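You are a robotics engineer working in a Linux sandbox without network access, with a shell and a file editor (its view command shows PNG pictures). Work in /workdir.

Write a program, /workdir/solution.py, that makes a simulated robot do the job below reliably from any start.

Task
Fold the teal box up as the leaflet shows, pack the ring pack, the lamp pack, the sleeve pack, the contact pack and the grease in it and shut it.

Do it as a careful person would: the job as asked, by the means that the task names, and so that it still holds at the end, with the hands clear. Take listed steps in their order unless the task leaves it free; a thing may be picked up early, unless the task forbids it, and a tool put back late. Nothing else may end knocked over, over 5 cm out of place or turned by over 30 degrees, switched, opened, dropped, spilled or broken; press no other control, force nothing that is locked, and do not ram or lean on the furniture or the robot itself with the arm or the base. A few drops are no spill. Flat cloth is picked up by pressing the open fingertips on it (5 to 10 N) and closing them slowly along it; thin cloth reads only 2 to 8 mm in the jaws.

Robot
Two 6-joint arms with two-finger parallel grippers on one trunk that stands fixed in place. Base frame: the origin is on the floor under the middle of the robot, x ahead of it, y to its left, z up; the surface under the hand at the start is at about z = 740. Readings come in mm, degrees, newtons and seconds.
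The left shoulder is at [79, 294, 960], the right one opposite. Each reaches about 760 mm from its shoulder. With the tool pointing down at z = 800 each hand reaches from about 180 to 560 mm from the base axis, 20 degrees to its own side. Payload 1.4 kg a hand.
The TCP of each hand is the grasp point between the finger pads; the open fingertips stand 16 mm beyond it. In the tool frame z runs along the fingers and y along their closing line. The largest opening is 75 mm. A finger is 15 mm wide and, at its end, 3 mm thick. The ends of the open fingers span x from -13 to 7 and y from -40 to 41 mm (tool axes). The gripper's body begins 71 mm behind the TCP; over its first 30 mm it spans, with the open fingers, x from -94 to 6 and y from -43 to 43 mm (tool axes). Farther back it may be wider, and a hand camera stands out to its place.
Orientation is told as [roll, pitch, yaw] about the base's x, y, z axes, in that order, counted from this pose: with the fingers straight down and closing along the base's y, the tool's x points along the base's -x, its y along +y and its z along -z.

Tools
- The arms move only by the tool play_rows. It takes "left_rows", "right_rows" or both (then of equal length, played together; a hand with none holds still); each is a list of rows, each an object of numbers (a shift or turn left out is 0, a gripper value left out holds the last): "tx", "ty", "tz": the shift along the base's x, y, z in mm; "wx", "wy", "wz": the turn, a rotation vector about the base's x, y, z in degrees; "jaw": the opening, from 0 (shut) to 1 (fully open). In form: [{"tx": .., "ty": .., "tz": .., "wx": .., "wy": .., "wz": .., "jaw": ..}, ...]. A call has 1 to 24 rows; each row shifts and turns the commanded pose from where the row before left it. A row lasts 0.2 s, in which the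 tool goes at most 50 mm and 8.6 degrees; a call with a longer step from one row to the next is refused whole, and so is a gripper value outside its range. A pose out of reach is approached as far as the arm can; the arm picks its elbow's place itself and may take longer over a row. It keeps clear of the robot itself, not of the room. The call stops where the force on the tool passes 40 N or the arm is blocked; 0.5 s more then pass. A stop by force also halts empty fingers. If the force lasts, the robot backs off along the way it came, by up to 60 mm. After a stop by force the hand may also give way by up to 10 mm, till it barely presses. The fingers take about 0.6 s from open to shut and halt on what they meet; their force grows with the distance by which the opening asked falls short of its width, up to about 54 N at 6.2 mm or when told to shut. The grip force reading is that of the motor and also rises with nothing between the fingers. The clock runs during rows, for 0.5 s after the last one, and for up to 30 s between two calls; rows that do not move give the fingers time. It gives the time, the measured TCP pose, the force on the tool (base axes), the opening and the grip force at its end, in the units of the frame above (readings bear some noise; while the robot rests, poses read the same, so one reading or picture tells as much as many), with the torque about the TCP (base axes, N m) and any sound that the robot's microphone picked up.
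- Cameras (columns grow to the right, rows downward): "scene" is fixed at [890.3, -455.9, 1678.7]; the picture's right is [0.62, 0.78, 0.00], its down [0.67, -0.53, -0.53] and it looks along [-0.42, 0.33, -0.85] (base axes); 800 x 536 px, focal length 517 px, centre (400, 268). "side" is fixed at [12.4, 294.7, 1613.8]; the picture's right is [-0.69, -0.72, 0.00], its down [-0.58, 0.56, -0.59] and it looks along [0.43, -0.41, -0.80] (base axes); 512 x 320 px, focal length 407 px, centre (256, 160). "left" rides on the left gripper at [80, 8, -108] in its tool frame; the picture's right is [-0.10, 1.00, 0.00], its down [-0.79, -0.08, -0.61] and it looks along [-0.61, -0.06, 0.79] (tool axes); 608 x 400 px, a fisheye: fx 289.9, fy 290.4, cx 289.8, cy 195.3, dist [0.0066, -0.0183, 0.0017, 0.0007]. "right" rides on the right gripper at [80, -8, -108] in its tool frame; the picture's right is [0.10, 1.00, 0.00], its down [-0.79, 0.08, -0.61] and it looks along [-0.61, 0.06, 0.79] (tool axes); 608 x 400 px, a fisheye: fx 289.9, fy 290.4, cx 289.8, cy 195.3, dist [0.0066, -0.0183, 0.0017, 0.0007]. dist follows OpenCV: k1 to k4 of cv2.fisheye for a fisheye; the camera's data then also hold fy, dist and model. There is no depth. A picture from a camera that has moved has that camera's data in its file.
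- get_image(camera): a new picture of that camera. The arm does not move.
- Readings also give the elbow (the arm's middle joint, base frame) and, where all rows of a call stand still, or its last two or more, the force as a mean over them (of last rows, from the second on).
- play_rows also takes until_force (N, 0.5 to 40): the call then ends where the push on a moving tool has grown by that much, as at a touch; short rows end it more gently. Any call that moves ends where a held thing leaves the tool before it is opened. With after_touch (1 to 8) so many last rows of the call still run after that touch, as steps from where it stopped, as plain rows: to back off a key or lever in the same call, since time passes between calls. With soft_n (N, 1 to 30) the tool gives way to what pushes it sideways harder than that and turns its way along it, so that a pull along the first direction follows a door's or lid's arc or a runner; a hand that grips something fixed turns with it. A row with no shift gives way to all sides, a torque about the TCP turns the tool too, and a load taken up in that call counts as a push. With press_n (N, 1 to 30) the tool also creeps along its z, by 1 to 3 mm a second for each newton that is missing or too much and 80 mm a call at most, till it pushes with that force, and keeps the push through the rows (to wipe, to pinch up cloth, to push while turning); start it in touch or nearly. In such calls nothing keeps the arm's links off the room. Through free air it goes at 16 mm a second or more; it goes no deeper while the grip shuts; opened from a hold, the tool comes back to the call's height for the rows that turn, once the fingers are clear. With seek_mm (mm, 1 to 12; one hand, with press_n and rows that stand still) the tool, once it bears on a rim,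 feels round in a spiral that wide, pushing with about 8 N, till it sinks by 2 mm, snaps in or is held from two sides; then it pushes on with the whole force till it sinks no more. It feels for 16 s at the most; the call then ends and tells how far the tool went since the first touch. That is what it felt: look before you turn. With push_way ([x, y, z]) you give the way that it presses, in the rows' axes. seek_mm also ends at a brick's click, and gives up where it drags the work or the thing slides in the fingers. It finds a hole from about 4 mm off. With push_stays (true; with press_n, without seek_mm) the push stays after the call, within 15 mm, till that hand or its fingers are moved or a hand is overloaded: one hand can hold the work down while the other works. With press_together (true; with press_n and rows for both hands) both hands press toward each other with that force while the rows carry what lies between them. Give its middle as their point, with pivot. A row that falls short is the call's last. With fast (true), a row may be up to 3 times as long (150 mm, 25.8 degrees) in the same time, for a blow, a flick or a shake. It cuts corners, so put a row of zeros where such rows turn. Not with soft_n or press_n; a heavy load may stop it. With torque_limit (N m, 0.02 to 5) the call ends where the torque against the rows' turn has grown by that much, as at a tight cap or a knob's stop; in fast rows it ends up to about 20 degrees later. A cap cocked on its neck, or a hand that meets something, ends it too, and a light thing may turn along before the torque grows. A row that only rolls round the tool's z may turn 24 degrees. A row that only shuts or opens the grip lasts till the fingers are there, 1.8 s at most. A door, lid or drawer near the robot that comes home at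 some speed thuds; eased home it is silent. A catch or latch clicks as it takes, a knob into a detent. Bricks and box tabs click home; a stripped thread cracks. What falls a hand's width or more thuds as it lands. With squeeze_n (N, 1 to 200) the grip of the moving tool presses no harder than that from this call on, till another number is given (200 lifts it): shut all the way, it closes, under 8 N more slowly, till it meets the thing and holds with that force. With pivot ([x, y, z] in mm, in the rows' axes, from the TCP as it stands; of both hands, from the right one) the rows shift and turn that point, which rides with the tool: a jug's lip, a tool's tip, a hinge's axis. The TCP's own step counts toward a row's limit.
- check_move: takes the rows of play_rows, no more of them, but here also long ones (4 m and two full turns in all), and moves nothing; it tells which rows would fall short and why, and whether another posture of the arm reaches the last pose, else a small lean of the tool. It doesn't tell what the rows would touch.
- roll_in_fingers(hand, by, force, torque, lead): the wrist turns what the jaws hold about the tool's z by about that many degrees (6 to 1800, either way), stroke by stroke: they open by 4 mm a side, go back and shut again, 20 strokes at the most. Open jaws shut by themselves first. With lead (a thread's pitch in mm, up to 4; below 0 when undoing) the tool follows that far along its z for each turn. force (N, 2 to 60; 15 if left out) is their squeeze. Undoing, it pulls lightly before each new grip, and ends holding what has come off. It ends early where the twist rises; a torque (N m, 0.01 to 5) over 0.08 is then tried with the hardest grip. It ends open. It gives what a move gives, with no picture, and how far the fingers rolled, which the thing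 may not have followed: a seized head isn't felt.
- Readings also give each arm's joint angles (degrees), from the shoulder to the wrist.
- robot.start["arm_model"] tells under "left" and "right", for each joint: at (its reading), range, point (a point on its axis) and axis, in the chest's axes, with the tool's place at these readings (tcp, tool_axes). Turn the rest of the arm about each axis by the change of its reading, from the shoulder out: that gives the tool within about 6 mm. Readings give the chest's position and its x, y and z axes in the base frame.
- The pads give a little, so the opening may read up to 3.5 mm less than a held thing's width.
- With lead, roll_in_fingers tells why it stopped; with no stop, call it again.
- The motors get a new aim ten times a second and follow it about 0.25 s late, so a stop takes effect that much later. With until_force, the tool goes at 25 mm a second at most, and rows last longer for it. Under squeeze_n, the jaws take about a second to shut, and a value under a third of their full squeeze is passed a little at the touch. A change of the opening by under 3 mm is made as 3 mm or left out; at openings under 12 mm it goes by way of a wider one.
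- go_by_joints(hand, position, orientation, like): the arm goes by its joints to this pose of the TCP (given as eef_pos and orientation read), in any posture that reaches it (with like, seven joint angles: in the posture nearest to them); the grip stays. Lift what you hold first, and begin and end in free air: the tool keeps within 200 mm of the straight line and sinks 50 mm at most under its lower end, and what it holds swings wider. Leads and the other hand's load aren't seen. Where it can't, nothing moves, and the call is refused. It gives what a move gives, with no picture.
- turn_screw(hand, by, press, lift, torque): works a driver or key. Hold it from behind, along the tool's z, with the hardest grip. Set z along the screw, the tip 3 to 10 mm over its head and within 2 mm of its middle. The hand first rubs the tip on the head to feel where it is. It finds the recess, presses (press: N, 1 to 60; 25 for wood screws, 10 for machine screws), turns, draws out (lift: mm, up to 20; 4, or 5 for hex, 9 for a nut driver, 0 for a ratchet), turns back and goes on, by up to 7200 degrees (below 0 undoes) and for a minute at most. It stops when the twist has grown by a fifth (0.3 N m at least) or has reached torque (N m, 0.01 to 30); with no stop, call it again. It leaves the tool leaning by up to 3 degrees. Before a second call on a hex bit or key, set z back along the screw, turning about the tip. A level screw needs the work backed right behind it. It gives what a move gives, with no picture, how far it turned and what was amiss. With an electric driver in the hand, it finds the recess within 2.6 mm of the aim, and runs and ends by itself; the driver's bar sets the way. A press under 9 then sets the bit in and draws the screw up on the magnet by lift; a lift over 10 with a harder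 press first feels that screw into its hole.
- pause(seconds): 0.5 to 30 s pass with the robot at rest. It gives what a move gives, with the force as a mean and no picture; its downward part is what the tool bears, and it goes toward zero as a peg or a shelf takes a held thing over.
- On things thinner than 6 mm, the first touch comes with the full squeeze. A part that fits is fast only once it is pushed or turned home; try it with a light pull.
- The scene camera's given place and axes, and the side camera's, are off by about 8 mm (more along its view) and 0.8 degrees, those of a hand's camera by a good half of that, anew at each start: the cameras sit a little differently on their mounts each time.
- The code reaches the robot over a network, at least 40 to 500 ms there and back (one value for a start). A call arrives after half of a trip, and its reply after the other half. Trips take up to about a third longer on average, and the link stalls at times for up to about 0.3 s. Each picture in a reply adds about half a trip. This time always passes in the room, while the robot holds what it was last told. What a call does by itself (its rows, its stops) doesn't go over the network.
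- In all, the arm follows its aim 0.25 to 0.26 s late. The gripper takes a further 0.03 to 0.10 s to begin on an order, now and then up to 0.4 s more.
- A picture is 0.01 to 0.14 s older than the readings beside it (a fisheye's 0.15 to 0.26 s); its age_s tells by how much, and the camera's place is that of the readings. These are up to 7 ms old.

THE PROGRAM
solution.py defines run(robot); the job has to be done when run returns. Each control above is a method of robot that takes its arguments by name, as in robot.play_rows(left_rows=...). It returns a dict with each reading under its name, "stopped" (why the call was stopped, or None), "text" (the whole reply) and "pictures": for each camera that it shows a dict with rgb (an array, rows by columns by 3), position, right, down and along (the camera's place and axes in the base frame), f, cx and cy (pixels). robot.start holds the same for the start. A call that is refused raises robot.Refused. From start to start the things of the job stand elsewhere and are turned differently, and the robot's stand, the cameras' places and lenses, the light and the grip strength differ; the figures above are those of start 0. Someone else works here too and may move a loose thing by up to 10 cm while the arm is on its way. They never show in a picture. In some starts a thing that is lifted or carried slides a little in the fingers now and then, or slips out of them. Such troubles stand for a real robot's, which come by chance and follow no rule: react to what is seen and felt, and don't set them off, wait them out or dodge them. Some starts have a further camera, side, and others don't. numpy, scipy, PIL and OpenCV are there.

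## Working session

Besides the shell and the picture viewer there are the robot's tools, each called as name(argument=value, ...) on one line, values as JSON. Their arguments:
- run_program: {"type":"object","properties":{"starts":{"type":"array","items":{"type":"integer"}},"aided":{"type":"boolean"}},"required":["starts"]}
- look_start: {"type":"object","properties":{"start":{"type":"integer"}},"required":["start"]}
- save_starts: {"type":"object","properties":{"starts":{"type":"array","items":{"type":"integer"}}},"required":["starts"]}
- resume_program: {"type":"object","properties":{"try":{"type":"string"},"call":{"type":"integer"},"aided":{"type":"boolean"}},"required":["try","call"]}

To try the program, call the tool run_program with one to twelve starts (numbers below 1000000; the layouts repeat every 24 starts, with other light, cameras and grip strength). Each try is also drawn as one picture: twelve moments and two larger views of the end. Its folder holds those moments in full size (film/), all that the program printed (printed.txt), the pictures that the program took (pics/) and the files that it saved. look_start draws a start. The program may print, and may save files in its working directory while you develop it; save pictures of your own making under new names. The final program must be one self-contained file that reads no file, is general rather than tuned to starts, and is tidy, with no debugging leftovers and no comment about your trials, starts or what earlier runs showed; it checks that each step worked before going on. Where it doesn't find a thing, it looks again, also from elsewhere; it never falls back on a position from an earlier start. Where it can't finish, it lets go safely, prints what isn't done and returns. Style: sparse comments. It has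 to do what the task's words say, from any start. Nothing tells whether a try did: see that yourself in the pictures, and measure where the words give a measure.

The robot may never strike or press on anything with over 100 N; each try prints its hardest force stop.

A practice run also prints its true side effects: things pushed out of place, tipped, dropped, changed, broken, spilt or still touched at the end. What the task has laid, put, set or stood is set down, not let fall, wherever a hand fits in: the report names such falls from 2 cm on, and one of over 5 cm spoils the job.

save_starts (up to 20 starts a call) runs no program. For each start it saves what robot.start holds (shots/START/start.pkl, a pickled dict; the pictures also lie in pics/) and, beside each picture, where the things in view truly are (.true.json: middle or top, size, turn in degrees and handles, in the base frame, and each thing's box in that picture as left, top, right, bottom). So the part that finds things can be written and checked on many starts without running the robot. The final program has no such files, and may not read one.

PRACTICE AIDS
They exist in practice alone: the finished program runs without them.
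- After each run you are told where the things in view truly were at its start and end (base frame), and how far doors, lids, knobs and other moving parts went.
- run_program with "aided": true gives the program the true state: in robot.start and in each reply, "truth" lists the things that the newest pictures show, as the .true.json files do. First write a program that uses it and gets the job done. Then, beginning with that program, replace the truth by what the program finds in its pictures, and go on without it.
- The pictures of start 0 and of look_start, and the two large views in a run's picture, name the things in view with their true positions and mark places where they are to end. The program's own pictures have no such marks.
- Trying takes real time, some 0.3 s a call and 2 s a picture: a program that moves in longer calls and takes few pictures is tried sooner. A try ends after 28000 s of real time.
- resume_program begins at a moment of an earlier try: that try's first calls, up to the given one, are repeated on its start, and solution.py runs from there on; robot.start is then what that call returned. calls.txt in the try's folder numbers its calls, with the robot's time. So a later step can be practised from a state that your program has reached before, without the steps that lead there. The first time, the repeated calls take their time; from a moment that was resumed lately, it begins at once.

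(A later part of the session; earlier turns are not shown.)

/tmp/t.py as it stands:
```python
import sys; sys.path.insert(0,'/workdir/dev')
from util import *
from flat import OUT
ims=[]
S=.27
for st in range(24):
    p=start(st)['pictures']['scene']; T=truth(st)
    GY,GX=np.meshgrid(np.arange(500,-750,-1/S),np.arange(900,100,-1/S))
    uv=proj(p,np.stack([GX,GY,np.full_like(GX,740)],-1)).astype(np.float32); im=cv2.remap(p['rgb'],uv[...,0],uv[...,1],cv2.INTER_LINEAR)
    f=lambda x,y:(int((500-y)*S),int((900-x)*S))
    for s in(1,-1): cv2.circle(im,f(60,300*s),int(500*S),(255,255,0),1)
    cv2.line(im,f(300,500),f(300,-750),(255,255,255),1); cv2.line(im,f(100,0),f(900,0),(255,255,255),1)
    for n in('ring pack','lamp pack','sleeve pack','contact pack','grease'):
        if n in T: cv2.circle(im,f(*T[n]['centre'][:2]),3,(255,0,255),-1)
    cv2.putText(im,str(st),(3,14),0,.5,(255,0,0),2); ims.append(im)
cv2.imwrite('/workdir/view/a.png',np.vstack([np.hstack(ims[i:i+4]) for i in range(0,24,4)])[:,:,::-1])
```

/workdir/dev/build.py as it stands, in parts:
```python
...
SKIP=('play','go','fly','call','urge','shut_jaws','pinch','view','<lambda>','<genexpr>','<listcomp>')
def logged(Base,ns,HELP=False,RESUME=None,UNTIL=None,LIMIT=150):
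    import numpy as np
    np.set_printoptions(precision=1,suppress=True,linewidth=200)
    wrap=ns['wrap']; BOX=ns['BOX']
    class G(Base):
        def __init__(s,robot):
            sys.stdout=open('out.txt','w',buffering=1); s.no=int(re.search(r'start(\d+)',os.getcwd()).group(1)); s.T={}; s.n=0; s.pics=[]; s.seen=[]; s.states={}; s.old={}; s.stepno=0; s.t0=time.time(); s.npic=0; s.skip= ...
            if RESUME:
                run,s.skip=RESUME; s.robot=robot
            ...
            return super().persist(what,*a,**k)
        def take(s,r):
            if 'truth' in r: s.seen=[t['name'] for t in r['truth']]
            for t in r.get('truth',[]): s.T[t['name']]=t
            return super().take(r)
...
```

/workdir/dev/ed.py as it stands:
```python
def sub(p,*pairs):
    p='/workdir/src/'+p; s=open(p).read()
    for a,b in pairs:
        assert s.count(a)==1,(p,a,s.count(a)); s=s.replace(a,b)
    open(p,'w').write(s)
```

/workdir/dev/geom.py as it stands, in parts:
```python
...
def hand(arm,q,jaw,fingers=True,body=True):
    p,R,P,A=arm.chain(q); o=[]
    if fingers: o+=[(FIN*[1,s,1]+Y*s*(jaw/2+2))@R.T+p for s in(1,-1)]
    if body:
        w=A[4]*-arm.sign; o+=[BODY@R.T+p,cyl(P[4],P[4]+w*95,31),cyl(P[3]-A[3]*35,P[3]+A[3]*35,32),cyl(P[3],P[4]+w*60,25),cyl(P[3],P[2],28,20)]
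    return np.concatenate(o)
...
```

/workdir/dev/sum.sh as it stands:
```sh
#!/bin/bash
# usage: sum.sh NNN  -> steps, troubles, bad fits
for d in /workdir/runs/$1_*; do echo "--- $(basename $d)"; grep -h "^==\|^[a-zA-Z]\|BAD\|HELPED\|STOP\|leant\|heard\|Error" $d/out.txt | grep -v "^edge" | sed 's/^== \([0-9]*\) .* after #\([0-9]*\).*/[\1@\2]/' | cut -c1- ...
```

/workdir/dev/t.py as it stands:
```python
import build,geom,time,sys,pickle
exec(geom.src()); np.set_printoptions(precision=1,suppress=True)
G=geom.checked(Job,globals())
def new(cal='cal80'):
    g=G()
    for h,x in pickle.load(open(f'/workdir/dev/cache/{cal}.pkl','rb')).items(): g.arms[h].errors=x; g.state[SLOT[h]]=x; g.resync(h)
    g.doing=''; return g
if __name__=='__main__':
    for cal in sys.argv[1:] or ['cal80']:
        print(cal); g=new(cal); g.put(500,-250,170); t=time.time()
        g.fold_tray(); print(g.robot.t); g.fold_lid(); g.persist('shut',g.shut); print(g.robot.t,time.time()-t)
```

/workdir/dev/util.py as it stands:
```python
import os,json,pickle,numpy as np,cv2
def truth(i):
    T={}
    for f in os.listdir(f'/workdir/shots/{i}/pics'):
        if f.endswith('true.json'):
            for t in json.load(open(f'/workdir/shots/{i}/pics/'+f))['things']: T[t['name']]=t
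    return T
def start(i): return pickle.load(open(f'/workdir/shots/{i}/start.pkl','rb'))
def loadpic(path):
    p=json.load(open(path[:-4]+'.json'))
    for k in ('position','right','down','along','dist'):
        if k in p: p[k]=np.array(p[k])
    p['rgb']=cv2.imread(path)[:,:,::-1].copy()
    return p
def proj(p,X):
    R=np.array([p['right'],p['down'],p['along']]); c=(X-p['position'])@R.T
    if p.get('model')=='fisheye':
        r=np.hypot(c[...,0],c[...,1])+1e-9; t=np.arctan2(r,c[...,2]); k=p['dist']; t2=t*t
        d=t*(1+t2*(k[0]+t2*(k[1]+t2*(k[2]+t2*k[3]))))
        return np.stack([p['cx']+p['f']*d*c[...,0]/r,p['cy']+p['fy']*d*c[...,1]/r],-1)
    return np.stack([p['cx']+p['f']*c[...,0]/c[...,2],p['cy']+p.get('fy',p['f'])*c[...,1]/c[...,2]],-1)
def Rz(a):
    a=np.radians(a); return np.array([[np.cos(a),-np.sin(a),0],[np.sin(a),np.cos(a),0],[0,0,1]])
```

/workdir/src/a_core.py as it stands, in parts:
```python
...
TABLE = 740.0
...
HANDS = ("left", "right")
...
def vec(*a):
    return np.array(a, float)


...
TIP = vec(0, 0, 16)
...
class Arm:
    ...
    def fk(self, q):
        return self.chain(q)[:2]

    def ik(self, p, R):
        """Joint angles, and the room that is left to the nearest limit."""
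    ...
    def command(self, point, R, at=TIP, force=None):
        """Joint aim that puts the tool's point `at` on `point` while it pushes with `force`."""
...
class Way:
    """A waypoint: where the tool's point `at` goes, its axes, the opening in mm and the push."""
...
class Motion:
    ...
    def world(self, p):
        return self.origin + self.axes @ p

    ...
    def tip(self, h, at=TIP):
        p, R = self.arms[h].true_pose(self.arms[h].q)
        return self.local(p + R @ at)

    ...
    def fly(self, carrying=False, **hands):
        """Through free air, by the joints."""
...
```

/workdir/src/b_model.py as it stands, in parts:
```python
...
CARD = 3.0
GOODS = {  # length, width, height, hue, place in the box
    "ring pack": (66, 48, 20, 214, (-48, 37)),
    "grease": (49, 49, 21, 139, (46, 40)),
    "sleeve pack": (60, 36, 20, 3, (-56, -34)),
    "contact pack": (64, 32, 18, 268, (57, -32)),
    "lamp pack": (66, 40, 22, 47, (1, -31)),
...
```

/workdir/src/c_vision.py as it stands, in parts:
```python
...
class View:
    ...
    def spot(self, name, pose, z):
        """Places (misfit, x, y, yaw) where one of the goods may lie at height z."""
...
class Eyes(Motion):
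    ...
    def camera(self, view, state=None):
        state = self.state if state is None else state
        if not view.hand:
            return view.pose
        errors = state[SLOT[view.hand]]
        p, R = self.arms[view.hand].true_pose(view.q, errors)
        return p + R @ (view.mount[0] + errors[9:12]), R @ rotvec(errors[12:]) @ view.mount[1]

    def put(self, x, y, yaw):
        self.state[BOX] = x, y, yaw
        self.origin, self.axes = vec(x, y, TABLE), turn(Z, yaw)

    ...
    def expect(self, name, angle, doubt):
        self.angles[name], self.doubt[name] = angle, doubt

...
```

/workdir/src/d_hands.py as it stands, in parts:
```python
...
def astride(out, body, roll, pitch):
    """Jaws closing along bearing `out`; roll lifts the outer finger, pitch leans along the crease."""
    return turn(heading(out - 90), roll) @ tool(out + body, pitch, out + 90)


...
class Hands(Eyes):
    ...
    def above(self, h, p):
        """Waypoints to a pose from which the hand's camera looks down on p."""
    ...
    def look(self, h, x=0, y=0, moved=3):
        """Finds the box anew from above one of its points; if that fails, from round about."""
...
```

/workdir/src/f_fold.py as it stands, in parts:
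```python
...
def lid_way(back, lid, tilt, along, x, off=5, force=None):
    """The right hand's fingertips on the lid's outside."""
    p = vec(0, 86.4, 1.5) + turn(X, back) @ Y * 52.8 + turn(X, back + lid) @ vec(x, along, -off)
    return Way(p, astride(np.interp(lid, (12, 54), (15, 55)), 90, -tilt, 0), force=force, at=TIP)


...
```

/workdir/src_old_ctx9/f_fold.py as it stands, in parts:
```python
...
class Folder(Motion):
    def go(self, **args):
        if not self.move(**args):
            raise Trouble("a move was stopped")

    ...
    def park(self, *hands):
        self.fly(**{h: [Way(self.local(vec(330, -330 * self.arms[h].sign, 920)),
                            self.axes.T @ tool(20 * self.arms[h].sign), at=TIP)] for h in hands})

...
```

```bash
cd /workdir && for d in runs/075_* runs/076_start{16,21,6,7}; do echo "--- $d"; awk '/^== 22 /{p=1} p' $d/out.txt | grep "^#.* shut\|fit" | sed -n '8,30p' | sed -E 's/ (ri|gr|sl|co|la)=[^ ]*//g; s/ shut t=[0-9]*//; s/ o[0-9]+\/[0-9]+//g; s/F\[[^]]*\]//g; s/^#[0-9]* //' | head -9 | tr '\n' ';' | cut -c1-620; echo; done
```

```text
--- runs/075_start10
r[8 2 116] e[-4 3 5]  | 401,-29,209 Rw=87 Lid=57;r[10 1 100] e[-2 1 5]  | B=91 Lid=65;r[10 2 95] e[-2 1 5]  | Lid=68;l[10 -95 74] e[0 -5 -3]  | B=90 Flap=73;l[11 -78 70] e[1 -10 -7]  | Flap=96;l[11 -67 71] e[1 -10 -6]  | B=89 Lid=69 Flap=107;r[8 0 74] e[-4 7 5]  | 404,-30,209 Rw=88 B=87 Lid=83 Flap=98;l[7 -138 100] e[-3 2 0]  | 406,-34,209 R=88 Lid=85 Flap=92;r[11 -1 53] e[-1 7 -2]  | 406,-35,209 R=90 B=89 Lid=93 Flap=87;

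--- runs/075_start12
r[11 -2 116] e[-1 0 4]  | Rw=87 Lid=59;r[13 -1 98] e[1 -1 3]  | Lid=68;r[13 -1 94] e[1 -1 3]  | Lid=70;l[10 -94 73] e[0 -4 -4]  | Flap=67;l[10 -78 67] e[0 -10 -10]  | Flap=90;l[10 -69 65] e[0 -13 -12]  | Flap=100;r[14 -5 68] e[2 2 -3]  | 414,-29,213 Rw=88 Lid=86 Flap=93;l[8 -140 97] e[-2 0 -3]  | 415,-30,212 B=89;r[15 -4 54] e[3 5 -2]  | R=90 B=90 Lid=93 Flap=88;

--- runs/075_start14
r[12 2 116] e[0 4 5]  | Lid=59;r[14 3 100] e[2 3 5]  | Lid=66;r[14 3 95] e[2 3 6]  | Lid=69;l[13 -91 75] e[3 -1 -2]  | Lid=70 Flap=68;l[12 -75 68] e[2 -7 -9]  | Flap=90;l[11 -68 66] e[1 -8 -11]  | Flap=99;r[17 0 68] e[5 6 0]  | 412,-37,212 Lid=87 Flap=91;l[12 -134 99] e[2 6 -1]  | RBe=92 Lid=88;r[18 -2 53] e[6 7 -2]  | R=90 RBe=94 Lid=93 Flap=87;

--- runs/075_start15
r[9 -2 116] e[-3 0 4]  | Rw=87 Lid=60;r[11 -1 99] e[-1 -1 4]  | Lid=67;r[11 -1 94] e[-1 -1 4]  | Lid=69;l[9 -94 76] e[-1 -4 -1]  | Flap=71;l[9 -78 69] e[-1 -10 -8]  | Flap=91;l[9 -70 67] e[-1 -13 -10]  | I=100 Flap=103;r[12 -3 71] e[0 4 1]  | 406,-30,210 Rw=88 Lid=86 Flap=92;l[10 -139 99] e[0 1 -1]  | 407,-31,209 B=87 Lid=87 Flap=91;r[13 -3 54] e[1 5 -1]  | R=90 T=79 B=88 Lid=94 Flap=86;

--- runs/075_start2
r[7 2 116] e[-5 3 5]  | Rw=87 Lid=59;r[9 0 98] e[-3 -1 3]  | Lid=67;r[9 0 96] e[-3 0 5]  | Lid=68;l[9 -94 76] e[-1 -4 -1]  | Flap=69;l[10 -76 71] e[0 -8 -6]  | Flap=94;l[10 -68 70] e[0 -9 -7]  | Flap=104;r[10 -2 68] e[-2 5 -3]  | 415,-29,212 Rw=88 Lid=87 Flap=92;l[10 -138 100] e[0 2 0]  | B=88 Flap=91;r[12 -2 54] e[0 7 -2]  | R=90 B=89 Lid=94 Flap=86;

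--- runs/075_start32
r[9 -2 115] e[-3 0 3]  | Rw=87 Lid=58;r[12 0 97] e[0 0 2]  | 398,-26,208 B=90 Lid=66;r[12 0 94] e[0 0 2]  | Lid=67;l[9 -94 73] e[-1 -4 -4]  | Flap=71;l[10 -76 69] e[0 -8 -8]  | Flap=96;l[10 -67 69] e[0 -8 -8]  | Lid=68 Flap=108;r[11 -1 75] e[-1 6 3]  | 400,-28,208 Rw=88 B=87 Lid=82 Flap=98;l[7 -137 99] e[-3 3 -1]  | 402,-31,208 RBe=90 Lid=84 Flap=92;r[15 -3 52] e[3 5 -3]  | 401,-31,208 R=90 B=89 Lid=93 Flap=87;

--- runs/076_start16
r[10 0 116] e[-2 2 5]  | 399,-23,210 Lid=58;r[12 1 99] e[0 0 4]  | B=91 Lid=66;r[12 1 96] e[0 0 5]  | Lid=68;l[8 -94 77] e[-2 -4 0]  | Flap=68;l[8 -78 71] e[-2 -10 -6]  | Flap=90;l[8 -69 69] e[-2 -13 -8]  | Flap=102;r[15 -3 69] e[3 4 -2]  | 399,-26,209 Lid=87 Flap=92;l[8 -141 100] e[-2 -1 0]  | B=88;r[16 -4 55] e[4 5 0]  | R=90 B=90 Lid=92 Flap=88;

--- runs/076_start21
r[9 0 118] e[-3 1 6]  | Lid=58;r[11 1 99] e[-1 0 5]  | Lid=66;r[11 1 94] e[-1 0 4]  | Lid=69;l[7 -95 73] e[-3 -5 -4]  | Flap=69;l[8 -76 69] e[-2 -8 -8]  | Flap=94;l[8 -68 68] e[-2 -9 -9]  | Flap=104;r[14 -2 69] e[2 4 0]  | 394,-30,212 Lid=86 Flap=92;l[10 -140 98] e[0 0 -2]  | 394,-31,212 B=87 Lid=87 Flap=91;r[15 -3 54] e[3 6 -2]  | R=90 B=89 Lid=94 Flap=86;

--- runs/076_start6
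r[11 1 115] e[-1 3 3]  | Lid=59;r[13 1 98] e[1 1 3]  | Lid=67;r[13 1 95] e[1 0 4]  | B=91 Lid=68;l[13 -92 75] e[3 -2 -2]  | Flap=70;l[12 -77 69] e[2 -9 -8]  | Flap=92;l[12 -68 69] e[2 -10 -8]  | Flap=103;r[14 -2 69] e[2 5 -2]  | 392,-34,211 Lid=87 Flap=92;l[11 -138 99] e[1 2 -1]  | B=87 Flap=91;r[15 -1 54] e[3 7 -2]  | R=90 B=88 Lid=94 Flap=86;

--- runs/076_start7
r[9 -2 115] e[-3 0 3]  | Lid=60;r[11 0 97] e[-1 -1 3]  | Lid=68;r[11 0 95] e[-1 -1 3]  | Lid=69;l[10 -96 77] e[0 -6 0]  | Flap=69;l[10 -80 72] e[0 -12 -5]  | Flap=90;l[9 -70 69] e[-1 -15 -8]  | Flap=103;r[15 -3 68] e[3 4 -3]  | 405,-35,212 Lid=87 Flap=91;l[11 -142 101] e[1 -2 1]  | 406,-36,212 B=88 Lid=88;r[15 -5 54] e[3 4 -2]  | R=90 B=90 Lid=92 Flap=88;
```

```bash
cd /workdir && awk '/^== 16 /{p=1} p' runs/076_start13/out.txt | cut -c1-260 | sed -E 's/F\[[^]]*\]//g'
```

```text
== 16 raising the back wall after #283 real 47
#284 look t=608 l[51 -110 172] e[0 0 -3]  o0/44 | 
 fit left ok 232/26 e[0.4 -0.6 0.4] T:70/77
#286 take_wall t=611 l[44 -87 105] e[2 -3 0]  o44/0 | 
#287 take_wall t=613 l[28 -83 29] e[3 0 3]  o44/0 | 
#288 take_wall t=614 l[27 -84 27] e[2 -1 1]  o9/58 | 446,-41,187 I=103
#289 slide t=617 l[97 -92 28] e[-1 0 2]  o9/58 | 400,-23,207 
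#290 look t=618 r[74 158 176] e[4 1 1]  o0/44 | 
 fit right ok 287/1 e[0.9 -0.5 -0.1] T:69/77
#292 slip_under_lid t=622 r[127 238 134] e[2 1 -2]  o0/44 | 
#293 slip_under_lid t=624 l[30 -92 28] e[-1 -1 1]  o9/58 | 396,-17,207 t18 z769 
#294 slip_under_lid t=627 r[65 221 17] e[3 1 1]  o0/44 | B=-2
#295 raise_back t=629 l[27 -80 28] e[-4 2 2]  o9/58 r[67 222 34] e[5 2 -7]  o0/45 | 405,-22,208 t2 z745 Lid=9
#296 raise_back t=634 r[49 79 132] e[-6 13 6]  o0/44 | 406,-18,210 t1 z743 Lid=10
#297 raise_back t=636 r[49 79 132] e[-6 13 6]  o0/44 | 
#298 raise_back t=640 l[28 -85 28] e[-3 -3 2]  o9/58 r[152 271 147] e[2 1 -3]  o0/44 | 402,-17,208 
#299 park t=644 r[190 217 188] e[2 2 -2]  o0/44 | 401,-17,208 
#300 press_tabs t=645 l[28 -85 28] e[-3 -3 2]  o9/10 | 
#301 press_tabs t=647 l[38 -84 30] e[-4 0 7]  o9/11 | 400,-21,207 
#302 press_tabs t=649 STOP stopped in row 8 (left hand): the force on the tool passed its limit a l[-69 -89 68] e[2 -5 -7]  o10/4 | 394,-20,208 I=100 T=80
raising the back wall: stopped in row 8 (left hand): the force on the tool passed its limit at 40 N (the readings are from after the stop); the commanded pose is now the measured one
#303 let_go t=650 l[46 -86 22] e[0 0 0]  o9/4 | 
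#304 let_go t=653 l[35 -88 102] e[2 -1 -8]  o75/0 | 397,-28,207 Flap=66 T=79
#305 let_go t=654 r[189 217 188] e[0 0 0]  o0/44 | 
#306 let_go t=656 r[189 217 188] e[0 0 0]  o0/44 | 
#307 park t=658 l[-83 -319 187] e[0 1 -3]  o75/0 | B=36 Lid=1
#308 restate t=659 | 
#309 park t=660 r[189 216 189] e[0 1 -1]  o0/44 | 
#310 restate t=661 | 
#311 look t=663 l[28 -127 176] e[1 -1 1]  o75/0 | 
 fit left ok 191/1 e[1. -1.5 0.3] T:69/79
#313 look t=666 r[72 129 175] e[1 -2 0]  o0/44 | 
 fit right ok 234/11 e[0.2 -0. -0. ] T:69/79
== 17 packing the ring pack after #314 real 52
#315 look t=668 l[26 -108 175] e[1 -1 0]  o75/0 | 
 fit left ok 191/2 e[-1.2 -0.5 0.1] T:69/79
#317 take_up t=670 l[-204 -68 92] e[0 -1 2]  o75/0 | 
#318 take_up t=672 l[-205 -68 41] e[-1 -1 3]  o75/0 | 
  find ring pack (array([542., 125.,  74.]), array([-1,  2,  2]))
#320 take_up t=674 l[-198 -73 28] e[2 -3 -6]  o75/0 | 
#321 take_up t=675 l[-203 -68 25] e[-2 2 9]  o75/0 | 
#322 take_up t=676 l[-204 -68 15] e[-4 3 8]  o75/0 | 
#323 take_up t=677 l[-203 -67 8] e[-3 3 9]  o75/0 | 
#324 take_up t=680 l[-202 -67 5] e[-2 3 6]  o49/17 | ri=545,119,750
#325 carry_to t=682 l[-201 -67 89] e[1 0 -2]  o49/16 | ri=543,120,834t1
#326 carry_to t=684 l[-46 36 86] e[2 -1 -4]  o49/16 | ri=452,-45,828t8
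#327 carry_to t=685 l[-46 37 37] e[2 0 2]  o49/17 | LBe=92 ri=453,-46,780t7
#328 carry_to t=687 l[-48 38 10] e[0 1 4]  o48/16 | ri=458,-46,754t2
#329 carry_to t=690 l[-49 37 97] e[-1 -1 -8]  o57/0 | ri=458,-45,753
#330 pack t=692 l[-22 -28 176] e[-1 1 -2]  o75/0 | 
  find ring pack (array([458., -47., 110.]), array([ 0, -2, -2]))
== 18 packing the grease after #331 real 53
#332 look t=694 l[24 -107 174] e[0 0 -1]  o75/0 | 
 fit left ok 188/2 e[-1.1 -0.9 0. ] T:69/79
#334 take_up t=699 l[-169 -259 92] e[-1 2 2]  o75/0 | 
#335 take_up t=701 l[-168 -260 41] e[0 1 3]  o75/0 | 
  find grease (array([428., 282., -62.]), array([2, 2, 0]))
#337 take_up t=703 l[-168 -262 36] e[1 1 2]  o75/0 | 
#338 take_up t=704 l[-171 -263 17] e[-1 0 1]  o75/0 | 
#339 take_up t=705 l[-171 -262 8] e[-2 1 1]  o75/0 | 
#340 take_up t=708 l[-170 -263 6] e[-1 0 -1]  o48/16 | gr=427,281,751
#341 carry_to t=710 l[-168 -264 89] e[2 -1 -4]  o48/16 | gr=426,281,832t1
#342 carry_to t=714 ['left hand out of reach, approached as far as the arm can: row 19 (row 19: the arm would meet the other arm; sh'] l[9 10 94] e[-37 -30 2]  o48/17 | gr=392,-40,836t1
packing the grease: a pose was out of reach
#343 let_go t=716 l[9 10 94] e[0 0 0]  o48/18 | 
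#344 let_go t=718 l[13 5 122] e[2 1 -6]  o75/0 | gr=391,-40,754
#345 let_go t=719 r[70 132 174] e[0 0 0]  o0/44 | 
#346 let_go t=721 r[70 132 174] e[0 0 0]  o0/45 | 
#347 park t=723 l[-89 -318 188] e[2 4 -2]  o75/0 | 
#348 restate t=724 | 
#349 park t=726 r[180 213 189] e[-2 1 -1]  o0/45 | 
#350 restate t=727 | 
#351 look t=729 l[26 -127 175] e[0 0 0]  o75/0 | 
 fit left ok 194/2 e[-0.2 -0.3 0.1] T:69/79
#353 look t=731 r[74 130 176] e[3 -1 1]  o0/44 | 
 fit right ok 245/8 e[-0.9 -0.1 -0. ] Rw:105/98 T:69/79
#355 look t=733 l[24 -107 176] e[-1 0 1]  o75/0 | 
 fit left ok 197/1 e[-1.7 -0.9 -0.1] Rw:105/98 T:69/79
#357 take_up t=738 l[-170 -260 92] e[0 2 2]  o75/0 | 
#358 take_up t=740 l[-169 -262 40] e[1 1 2]  o75/0 | 
  find grease NONE
#360 rise t=742 l[-168 -262 106] e[1 -1 -4]  o75/0 | 
#361 hunt t=746 l[-107 -299 173] e[1 0 -2]  o75/0 | 
  find grease (array([392., -43.,   6.]), array([ 1, -3,  0]))
#363 take_up t=749 ['left hand out of reach, approached as far as the arm can: row 8 (row 8: the arm would meet the other arm; shor'] l[-7 -7 102] e[-16 -18 12]  o75/0 | 
packing the grease: a pose was out of reach
#364 let_go t=750 l[-7 -7 102] e[0 0 0]  o75/0 | 
#365 let_go t=753 l[4 -7 129] e[-1 -3 -6]  o75/0 | 
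#366 let_go t=754 r[72 132 176] e[0 0 0]  o0/45 | 
#367 let_go t=756 r[72 132 176] e[0 0 0]  o0/45 | 
#368 park t=758 l[-93 -323 187] e[-2 0 -3]  o75/0 | 
#369 restate t=759 | 
#370 park t=760 r[180 213 189] e[-1 1 -1]  o0/45 | 
#371 restate t=761 | 
#372 look t=764 l[28 -128 175] e[2 -1 0]  o75/0 | 
 fit left ok 193/2 e[-0.6 -0.3 0.1] Rw:105/98 T:69/79
#374 look t=766 r[72 131 176] e[1 -1 1]  o0/44 | 
 fit right ok 253/12 e[-1.1 0. -0. ] Rw:107/98 T:69/79
#376 let_go t=768 l[29 -127 175] e[0 0 0]  o75/0 | 
#377 let_go t=769 l[29 -128 175] e[0 0 0]  o75/0 | 
#378 let_go t=771 r[71 132 176] e[0 0 0]  o0/45 | 
#379 let_go t=772 r[71 131 176] e[0 0 0]  o0/44 | 
#380 park t=774 l[-90 -321 188] e[0 1 -2]  o75/0 | 
#381 restate t=775 | 
#382 park t=776 r[180 214 190] e[-2 1 0]  o0/45 | 
#383 restate t=777 | 
Not done: packing the grease (it failed every time), and all that comes after it.
```

```bash
cd /workdir && grep -n "left the tool" runs/07[456]_*/out.txt | cut -c1-250 | sed -E 's/F\[[^]]*\]//g'; awk '/^== 18 /{p=1} /^== 19 /{p=0} p' runs/076_start0/out.txt | cut -c1-220 | sed -E 's/F\[[^]]*\]//g' | head -60
```

```text
runs/076_start0/out.txt:341:#319 carry_to t=722 STOP stopped in row 5 (left hand): the held thing left the tool; the comman ['heard: thud'] l[-130 -74 90] e[-176 -114 1]  o21/0 | gr=476,112,751
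runs/076_start0/out.txt:354:#332 carry_to t=748 STOP stopped in row 4 (left hand): the held thing left the tool; the comman l[-157 -89 88] e[0 0 -5]  o24/0 | gr=470,114,751
runs/076_start0/out.txt:367:#345 carry_to t=776 STOP stopped in row 4 (left hand): the held thing left the tool; the comman l[-148 -95 89] e[1 -1 -1]  o20/0 | gr=467,127,751
== 18 packing the grease after #308 real 53
#309 look t=703 l[18 -107 173] e[-2 1 -2]  o75/0 | 
 fit left ok 183/0 e[-1.3 -2.6 0.2] 
#311 take_up t=708 l[-196 -133 92] e[1 0 2]  o75/0 | 
#312 take_up t=710 l[-197 -132 43] e[1 1 5]  o75/0 | 
  find grease (array([489., 166.,  -6.]), array([-3, -2,  0]))
#314 take_up t=712 l[-195 -132 39] e[0 0 5]  o75/0 | 
#315 take_up t=713 l[-194 -131 15] e[0 0 -1]  o75/0 | 
#316 take_up t=714 l[-195 -131 6] e[0 0 -1]  o75/0 | 
#317 take_up t=717 l[-193 -132 4] e[1 0 -3]  o48/16 | 
#318 carry_to t=719 l[-193 -135 85] e[0 -4 -5]  o48/16 | gr=488,169,831t1
#319 carry_to t=722 STOP stopped in row 5 (left hand): the held thing left the tool; the comman ['heard: thud'] l[-130 -74 90] e[-176 -114 1]  o21/0 | gr=476,112,751
#320 carry_to t=725 l[-130 -74 185] e[0 0 0]  o0/42 | 
#321 pack t=729 l[54 -33 177] e[-2 -2 -1]  o75/0 | 
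  find grease (array([472., 107., -37.]), array([-4, -5,  0]))
#323 look t=731 l[20 -109 176] e[0 0 1]  o75/0 | 
 fit left ok 183/0 e[-0.6 -1.7 0.5] 
#325 take_up t=736 l[-150 -84 92] e[1 2 2]  o75/0 | 
#326 take_up t=738 l[-150 -83 41] e[1 3 3]  o75/0 | 
  find grease (array([474., 110.,  19.]), array([-2, -2,  0]))
#328 take_up t=740 l[-153 -86 36] e[2 2 2]  o75/0 | 
#329 take_up t=741 l[-156 -87 17] e[-1 0 1]  o75/0 | 
#330 take_up t=742 l[-156 -87 9] e[-2 1 2]  o75/0 | 
#331 take_up t=746 l[-157 -89 7] e[-2 -1 0]  o48/16 | gr=478,112,751
#332 carry_to t=748 STOP stopped in row 4 (left hand): the held thing left the tool; the comman l[-157 -89 88] e[0 0 -5]  o24/0 | gr=470,114,751
#333 carry_to t=751 l[-156 -88 187] e[0 1 4]  o0/38 | 
#334 pack t=756 l[55 -31 177] e[-2 -1 -1]  o75/0 | 
  find grease (array([465., 109., -21.]), array([-5, -5,  0]))
#336 look t=759 l[19 -108 177] e[-1 0 2]  o75/0 | 
 fit left ok 186/0 e[-0.5 -1.6 0.5] 
#338 take_up t=764 l[-146 -88 92] e[0 3 2]  o75/0 | 
#339 take_up t=766 l[-145 -88 43] e[1 3 5]  o75/0 | 
  find grease (array([468., 112.,  20.]), array([-2, -2,  0]))
#341 take_up t=767 l[-149 -90 38] e[0 3 4]  o75/0 | 
#342 take_up t=769 l[-149 -94 16] e[0 -1 0]  o75/0 | 
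#343 take_up t=770 l[-149 -93 7] e[0 -1 0]  o75/0 | 
#344 take_up t=773 l[-149 -93 4] e[0 -1 -3]  o48/16 | 
#345 carry_to t=776 STOP stopped in row 4 (left hand): the held thing left the tool; the comman l[-148 -95 89] e[1 -1 -1]  o20/0 | gr=467,127,751
#346 carry_to t=779 l[-150 -94 184] e[-2 0 0]  o0/41 | 
#347 pack t=784 l[54 -31 176] e[-3 -1 -2]  o75/0 | 
  find grease (array([462., 123.,  -6.]), array([-5, -4,  0]))
#349 look t=786 l[20 -108 173] e[0 1 -2]  o75/0 | 
 fit left ok 183/0 e[-0.2 -1.4 0.5] 
#351 take_up t=791 l[-150 -102 92] e[0 2 2]  o75/0 | 
#352 take_up t=793 l[-150 -102 42] e[0 2 4]  o75/0 | 
  find grease (array([464., 125.,  25.]), array([-3, -2,  0]))
#354 take_up t=795 l[-152 -103 38] e[1 3 4]  o75/0 | 
#355 take_up t=796 l[-153 -106 16] e[-1 0 0]  o75/0 | 
#356 take_up t=798 l[-153 -106 6] e[-1 -1 -1]  o75/0 | 
#357 take_up t=801 l[-152 -108 5] e[0 -2 -2]  o48/16 | gr=466,128,751
#358 carry_to t=803 l[-152 -108 88] e[0 0 -3]  o48/17 | gr=466,128,831t2
#359 carry_to t=808 l[45 40 90] e[-1 0 0]  o48/16 | gr=364,-95,825t5
#360 carry_to t=810 l[45 40 35] e[-1 0 2]  o48/16 | gr=364,-95,771t5
#361 carry_to t=812 l[46 41 17] e[0 1 12]  o48/16 | gr=364,-96,754t1
#362 carry_to t=814 l[45 40 104] e[-1 -1 -8]  o58/0 | gr=364,-96,754
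#363 pack t=816 l[56 -31 175] e[0 -1 -3]  o75/0 | 
  find grease (array([ 365., -101.,  -32.]), array([ 1, -5,  0]))
```

```bash
cd /workdir && dev/sum.sh 076 90 | cut -c1-1100; dev/sum.sh 075 90 | cut -c1-700
```

```text
--- 076_start0
[1@13] [2@37] [3@73] [4@98] [5@116] [6@128] [7@138] [8@143] [9@150] [10@155] #183 press_tabs t=415 ['heard: click, click'] l[-66 -86 60] e[4 -3 -16] F[0 3 21] o9/9 | 3 [11@187] [12@205] [13@218] [14@231] [15@242] [16@268] [17@292] [18@308] #319 carry_to t=722 STOP stopped in row 5 (left hand): the held thing left the tool; the c #332 carry_to t=748 STOP stopped in row 4 (left hand): the held thing left the tool; the c #345 carry_to t=776 STOP stopped in row 4 (left hand): the held thing left the tool; the c [19@364] [20@380] [21@396] [22@413] DONE real 67.55344278812409 
--- 076_start13
[1@13] [2@29] [3@65] [4@97] [5@115] [6@127] [7@132] [8@137] [9@144] [10@149] #177 press_tabs t=376 ['heard: click, click'] l[-68 -88 64] e[2 -5 -12] F[2 -1 24] o9/9 |  [11@181] [12@199] [13@212] [14@225] [15@236] [16@283] #302 press_tabs t=649 STOP stopped in row 8 (left hand): the force on the tool passed its  raising the back wall: stopped in row 8 (left hand): the force on the tool passed its limi [17@314] [18@331] packing the grease: a pose was out of reach packing the grease: a pose was out of reach Not done: packing the grease (it failed every time), and all that comes after it. 
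--- 076_start16
[1@13] [2@37] [3@73] [4@98] [5@113] [6@125] [7@135] [8@140] [9@147] [10@152] #178 press_tabs t=369 ['heard: click, click'] l[-70 -86 62] e[1 -3 -13] F[1 0 13] o9/10 |  [11@183] [12@201] [13@214] [14@227] [15@238] [16@264] [17@288] [18@304] [19@320] [20@337] [21@354] [22@370] DONE real 55.64041681289673 
--- 076_start18
[1@13] [2@50] [3@81] [4@107] [5@122] [6@134] [7@139] [8@144] [9@151] [10@156] rolling the front wall over: the inner wall is not down rolling the front wall over: the inner wall is not down  fit left BAD 117/149 e[-1.4 -4. -0.4] RFe:86/73 T:-6/19 I:16/63 F:79/22 R:90/67 RBe:24/64 rolling the front wall over: the blank could not be slid into place Not done: rolling the front wall over (it failed every time), and all that comes after it. 
--- 076_start19
[1@13] [2@49] [3@79] [4@104] [5@121] [6@134] [7@144] [8@149] [9@156] [10@161] rolling the front wall over: a pose was out of reach rolling the front wall over: the inner wall is not down rolling the front wall over: the inner wall is not down Not done: rolling the front wall over (it failed every time), and all that comes after it. 
--- 076_start21
[1@13] [2@81] [3@117] [4@143] [5@158] [6@171] [7@181] [8@186] [9@193] [10@198] #241 press_tabs t=441 ['heard: click, click'] l[-66 -91 66] e[5 -7 -10] F[-4 1 14] o9/10 | [11@246] [12@264] [13@277] [14@290] [15@301] [16@328] [17@352] [18@368] [19@384] [20@400] [21@416] [22@432] DONE real 57.24261053800583 
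--- 076_start22
[1@13] [2@25] [3@61] [4@92] [5@110] [6@123] [7@128] [8@133] [9@140] [10@145] rolling the front wall over: the inner wall is not down rolling the front wall over: the inner wall is not down rolling the front wall over: the front wall fell back Not done: rolling the front wall over (it failed every time), and all that comes after it. 
--- 076_start5
[1@13] [2@49] [3@85] [4@121] [5@139] [6@151] [7@161] [8@166] [9@173] [10@178] #205 press_tabs t=397 ['heard: click, click'] l[-68 -87 62] e[3 -4 -13] F[2 0 22] o9/9 | 4 [11@209] [12@227] [13@240] [14@253] [15@264] [16@290] [17@314] [18@334] [19@350] [20@366] [21@382] [22@398] DONE real 57.99695827960968 
--- 076_start6
[1@13] [2@74] [3@116] [4@147] [5@165] [6@179] [7@184] [8@189] [9@196] [10@201] #229 press_tabs t=492 ['heard: click, click'] l[-68 -87 64] e[3 -4 -12] F[2 -2 23] o9/10 | [11@233] [12@251] [13@264] [14@277] [15@288] [16@313] [17@337] [18@353] [19@369] [20@385] [21@401] [22@417] DONE real 67.02586407661438 
--- 076_start7
[1@13] [2@25] [3@55] [4@86] [5@105] [6@117] [7@122] [8@127] [9@134] [10@139] #166 press_tabs t=364 ['heard: click, click'] l[-66 -87 62] e[4 -4 -13] F[2 1 22] o9/9 | 4 [11@170] [12@188] [13@201] [14@214] [15@225] [16@251] [17@275] [18@292] [19@308] [20@324] [21@340] [22@356] DONE real 58.748248974482216 
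--- 075_start10
[1@13] [2@46] [3@76] [4@107] [5@124] [6@137] [7@142] [8@147] [9@154] [10@159] #187 lock_front t=362 ['heard: click, click'] l[-71 -86 64] e[0 -3 -11] F[2 0 21] o9/10 |  [11@191] [12@209] [13@222] [14@235] [15@246] [16@273] [17@292] [18@307] [19@322] [20@337] [21@352] [22@367] DONE real 52.54178650379181 
--- 075_start12
[1@13] [2@35] [3@65] [4@97] [5@116] [6@129] [7@134] [8@139] [9@146] [10@151] rolling the front wall over: a pose was out of reach #193 lock_front t=358 ['heard: click, click'] l[-68 -86 68] e[2 -3 -8] F[-4 2 14] o10/10 | [11@197] [12@215] [13@228] [14@241] [15@252] [16@279] [17@298] [18@313] [19@328] [20@343] [21@358] [22@395] DONE real 54.01475423971812 
--- 075_start14
[1@13] [2@46] [3@75] [4@106] [5@124] [6@136] [7@141] [8@146] [9@153] [10@158] #186 lock_front t=356 ['heard: click, click'] l[-67 -85 62] e[4 -1 -14] F[1 2 27] o9/11 |  [11@190] [12@208] [13@221] [14@234] [15@245] [16@271] [17@290] [18@323] [19@338] [20@353] [21@368] [22@383] DONE real 51.33199069102605 
--- 075_start15
[1@13] [2@57] [3@100] [4@132] [5@150] [6@162] [7@167] [8@172] [9@179] [10@184] rolling the front wall over: a pose was out of reach #227 lock_front t=450 ['heard: click, click'] l[-66 -87 67] e[5 -4 -8] F[-2 0 14] o9/11 |  [11@231] [12@249] [13@262] [14@275] [15@286] [16@311] [17@330] [18@345] [19@360] [20@375] [21@390] [22@405] DONE real 59.51663704315821 
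--- 075_start2
[1@13] [2@35] [3@66] [4@98] [5@116] [6@129] [7@134] [8@139] [9@146] [10@151] #179 lock_front t=348 ['heard: click, click'] l[-69 -84 63] e[2 -1 -12] F[1 1 22] o9/9 | 4 [11@183] [12@201] [13@214] [14@227] [15@238] [16@265] [17@284] [18@299] [19@314] [20@329] [21@344] [22@359] DONE real 53.41356677611669 
--- 075_start32
[1@13] [2@13] [3@50] [4@81] [5@99] [6@112] [7@117] [8@122] [9@129] [10@134] #160 lock_front t=319 ['heard: click, click'] l[-70 -84 66] e[1 -1 -10] F[0 1 15] o9/10 |  [11@164] [12@182] [13@195] [14@208] [15@219] [16@246] [17@265] [18@280] [19@295] [20@310] [21@325] [22@340] DONE real 48.63503681818644 
```

```bash
cd /workdir/dev && cat > t2.py <<'E'
from t import *
from scipy.spatial import cKDTree
import pickle,glob
P={'cur':[((101,55,40),-28,0),((101,66,68),-28,0),((101,90,110),-28,0)],
   'a':[((101,55,40),-24,0),((101,68,68),-24,0),((101,95,110),-20,0)],
   'b':[((101,55,40),-24,0),((101,68,68),-24,-6),((110,90,110),-24,-15)],
   'c':[((101,55,40),-24,0),((101,68,68),-24,6),((110,90,110),-24,15)],
   }
res={k:[] for k in P}
for f in sorted(glob.glob('/workdir/runs/07[56]_*/states.pkl')):
  d=pickle.loads(pickle.load(open(f,'rb'))[10])
  g=new()
  for h in HANDS: g.arms[h].errors=d['arms'][h]['errors']
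  for pl in ((436,-200,190),(447,-207,194),(430,-210,195),(445,-190,185)):
    g.put(*pl)
    def cloud(h,w,jaw):
        m=g.arms[h]; q=m.command(g.world(w.point),g.axes@w.R,TIP,None if w.force is None else g.axes@w.force); return geom.hand(m,q,jaw),m.ik(*m.fk(q))[1]
    L=cloud('left',Way(vec(30,-83,8),astride(270,-90,-4,-24),force=-Z*2),9)[0]; T=cKDTree(L)
    for name,W in P.items():
        o=[]
        for p,pitch,yaw in [((101,35,29),-20,0)]+W:
            R=astride(yaw,-90,0,pitch); C,room=cloud('right',Way(vec(*p),R),35); o+=[T.query(C)[0].min(),room]
        res[name].append(o)
for k,v in res.items(): v=np.array(v); print(k,'min',v.min(0),'med',np.median(v,0))
E
PYTHONPATH=. python3 t2.py; grep -h "out of reach" ../runs/075_*/out.txt | cut -c1-330
```

```text
#172 roll_front t=323 ['right hand out of reach, approached as far as the arm can: row 6 (row 6: the arm would meet the other arm; sho'] r[101 45 67] e[0 -15 -48] F[0 0 -2] o35/0 | 439,-204,189 t2 z745 R=91 T=73 I=107 B=-2
rolling the front wall over: a pose was out of reach
#206 roll_front t=413 ['right hand out of reach, approached as far as the arm can: row 7 (row 7: the arm would meet the other arm; sho'] r[101 49 84] e[0 -11 -31] F[0 -1 -3] o35/0 | 439,-193,190 t2 z745 R=91 T=73 I=107 B=-2
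rolling the front wall over: a pose was out of reachTraceback (most recent call last):
  File "/workdir/dev/t2.py", line 1, in <module>
    from t import *
  File "/workdir/dev/t.py", line 1, in <module>
    import build,geom,time,sys,pickle
  File "/workdir/dev/geom.py", line 4, in <module>
    ns={}; exec(build.source('a'),ns); Arm=ns['Arm']; turn=ns['turn']; X,Y,Z=np.eye(3); from flat import OUT
           ~~~~^^^^^^^^^^^^^^^^^^^^^^
  File "<string>", line 5, in <module>
ModuleNotFoundError: No module named 'cv2'
```

```bash
cd /workdir/dev && echo $PYTHONPATH; python3 t2.py
```

```text
cur min [ 5.5 11.4  7.2  1.1  6.2 -1.  25.5 -5.3] med [14.9 20.5 26.1 10.2 23.   8.2 40.7  4. ]
a min [ 5.5 11.4  1.9  4.3  2.3  1.8 16.4 -0.2] med [14.9 20.5 19.4 13.4 19.1 10.9 30.8  8.9]
b min [ 5.5 11.4  1.9  4.3  4.3  8.  24.4 12.5] med [14.9 20.5 19.4 13.4 22.  17.1 43.  22. ]
c min [  5.5  11.4   1.9   4.3   2.2  -4.3   9.4 -17.6] med [14.9 20.5 19.4 13.4 17.9  4.8 35.6 -8.5]
```

```bash
cd /workdir/dev && cat > e15.py <<'E'
from ed import sub
sub('f_fold.py',
("""        if self.tucked:
            self.go(right=[Way(force=-Z * 12)] * 20, step=10)
        self.go(right=[Way(), Way(self.tip("right") + Z * 10), Way(self.tip("right") + Z * 110)], step=15)
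        self.park("right")
        for name, angle in (("back", 35), ("lid", 30), ("flap", 65)):
            self.expect(name, *((90, 8) if self.tucked else (angle, 25)))
        self.look("left", 0, 0, 14)

    def is_shut(self):
        \"\"\"The lid went all the way down, and none of the goods shows.\"\"\"
        self.park("right")
        self.fly(left=self.above("left", vec(0, 0, 0)))
        view = self.view("left")
        return self.tucked and not any(self.in_tray(x, y) for name in GOODS for _, x, y, _ in view.spot(name, self.camera(view), TABLE + CARD))
""","""        if self.tucked:
            self.go(right=[Way(force=-Z * 12)] * 20, step=10)
            self.go(right=[Way(), Way(self.tip("right") + Z * 10), Way(self.tip("right") + Z * 110)], step=15)
        else:
            self.go(right=[lid_way(*row) for row in ((90, 66, 34, 95, 12, 10), (88, 48, 38, 115, 12, 12), (80, 36, 46, 130, 15, 16),
                                                     (60, 28, 52, 115, 45, 22), (35, 20, 52, 100, 55, 30))]
                    + [Way(vec(150, 290, 150))], step=20)
        self.park("right")
        for name, angle in (("back", 35), ("lid", 30), ("flap", 65)):
            self.expect(name, *((90, 15) if self.tucked else (angle, 25)))
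        self.look("left", 0, 0, 14)

    def is_shut(self):
        \"\"\"The lid went all the way down, it still lies there, and none of the goods shows.\"\"\"
        if not self.tucked or self.angles["back"] + self.angles["lid"] < 166:
            return False
        self.fly(left=self.above("left", vec(0, 0, 0)))
        view = self.view("left")
        return not any(self.in_tray(x, y) for name in GOODS for _, x, y, _ in view.spot(name, self.camera(view), TABLE + CARD))
"""))
s=open('build.py').read()
s=s.replace("LIMIT=150):","LIMIT=150,FAULTS={}):")
s=s.replace("""        def take(s,r):
""","""        def fault(s,name):
            f=s.__dict__.setdefault('faults',list(FAULTS.get(s.no,())))
            if name in f: f.remove(name); print('FAULT',name); return True
        def roll_front(s):
            super().roll_front()
            if s.fault('spring'): raise ns['Trouble']('injected')
        def urge(s,h,way,u,*a):
            if h=='left' and 'shut' in s.doing and s.fault('tuck'): return
            return super().urge(h,way,u,*a)
        def trim(s,h):
            if 'packing' in s.doing and sys._getframe(1).f_code.co_name=='carry_to' and s.fault('carry'): raise ns['Trouble']('injected')
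            return super().trim(h)
        def take(s,r):
""")
open('build.py','w').write(s)
E
python3 e15.py && python3 t.py cal80 cal104 2>&1 | tail -30
```

```text
  creasing the back ears/sweep:1243 body 3 rRw
  creasing the back ears/sweep:1245 body 4 rRw
  creasing the wings/hold:720 body 1 lR
  creasing the wings/rise:728 body 1 lRFe
560.0000000000001 5.945293188095093
cal104
  raising the near side/bring:1125 body 6 ltable
  raising the far side/crack:1159 body 1 rtable
  creasing the far side/lay:1210 gap 13 
  creasing the far side/lay:1211 gap 14 
  folding the far front ear/hold:720 body 2 rRBe
  rolling the front wall over/rise:728 body 2 rRBe
  rolling the front wall over/turn_inner_wall_down:1303 body 4 lI
  rolling the front wall over/turn_inner_wall_down:1313 body 1 lI
  rolling the front wall over/turn_inner_wall_down:1314 body 2 lI
  rolling the front wall over/slide:1371 body 2 lI
  rolling the front wall over/press_tabs:1318 body 2 lI
  rolling the front wall over/press_tabs:1319 body 1 lI
  rolling the front wall over/press_tabs:1322 body 1 lI
  rolling the front wall over/press_tabs:1322 body -19 ltable
  rolling the front wall over/press_tabs:1322 body -34 ltable
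  rolling the front wall over/press_tabs:1322 body -34 ltable
  rolling the front wall over/press_tabs:1323 body -34 ltable
  rolling the front wall over/press_tabs:1324 room 2l-j4 body -4 ltable
302.80000000000007
  creasing the back ears/sweep:1243 body 3 rRw
  creasing the back ears/sweep:1245 body 4 rRw
  creasing the wings/hold:720 body 1 lR
  creasing the wings/rise:728 body 1 lRFe
560.4000000000002 5.898554801940918
```

```bash
cd /workdir && python3 dev/build.py "FAULTS={18:['spring'],19:['spring'],0:['tuck'],22:['tuck','carry']}" LIMIT=95 && tail -2 solution.py
```

```text
import sys; sys.path.insert(0,'/workdir/dev'); import build; Job=build.logged(Job,globals(),**{'FAULTS': {18: ['spring'], 19: ['spring'], 0: ['tuck'], 22: ['tuck', 'carry']}, 'LIMIT': 95})
```

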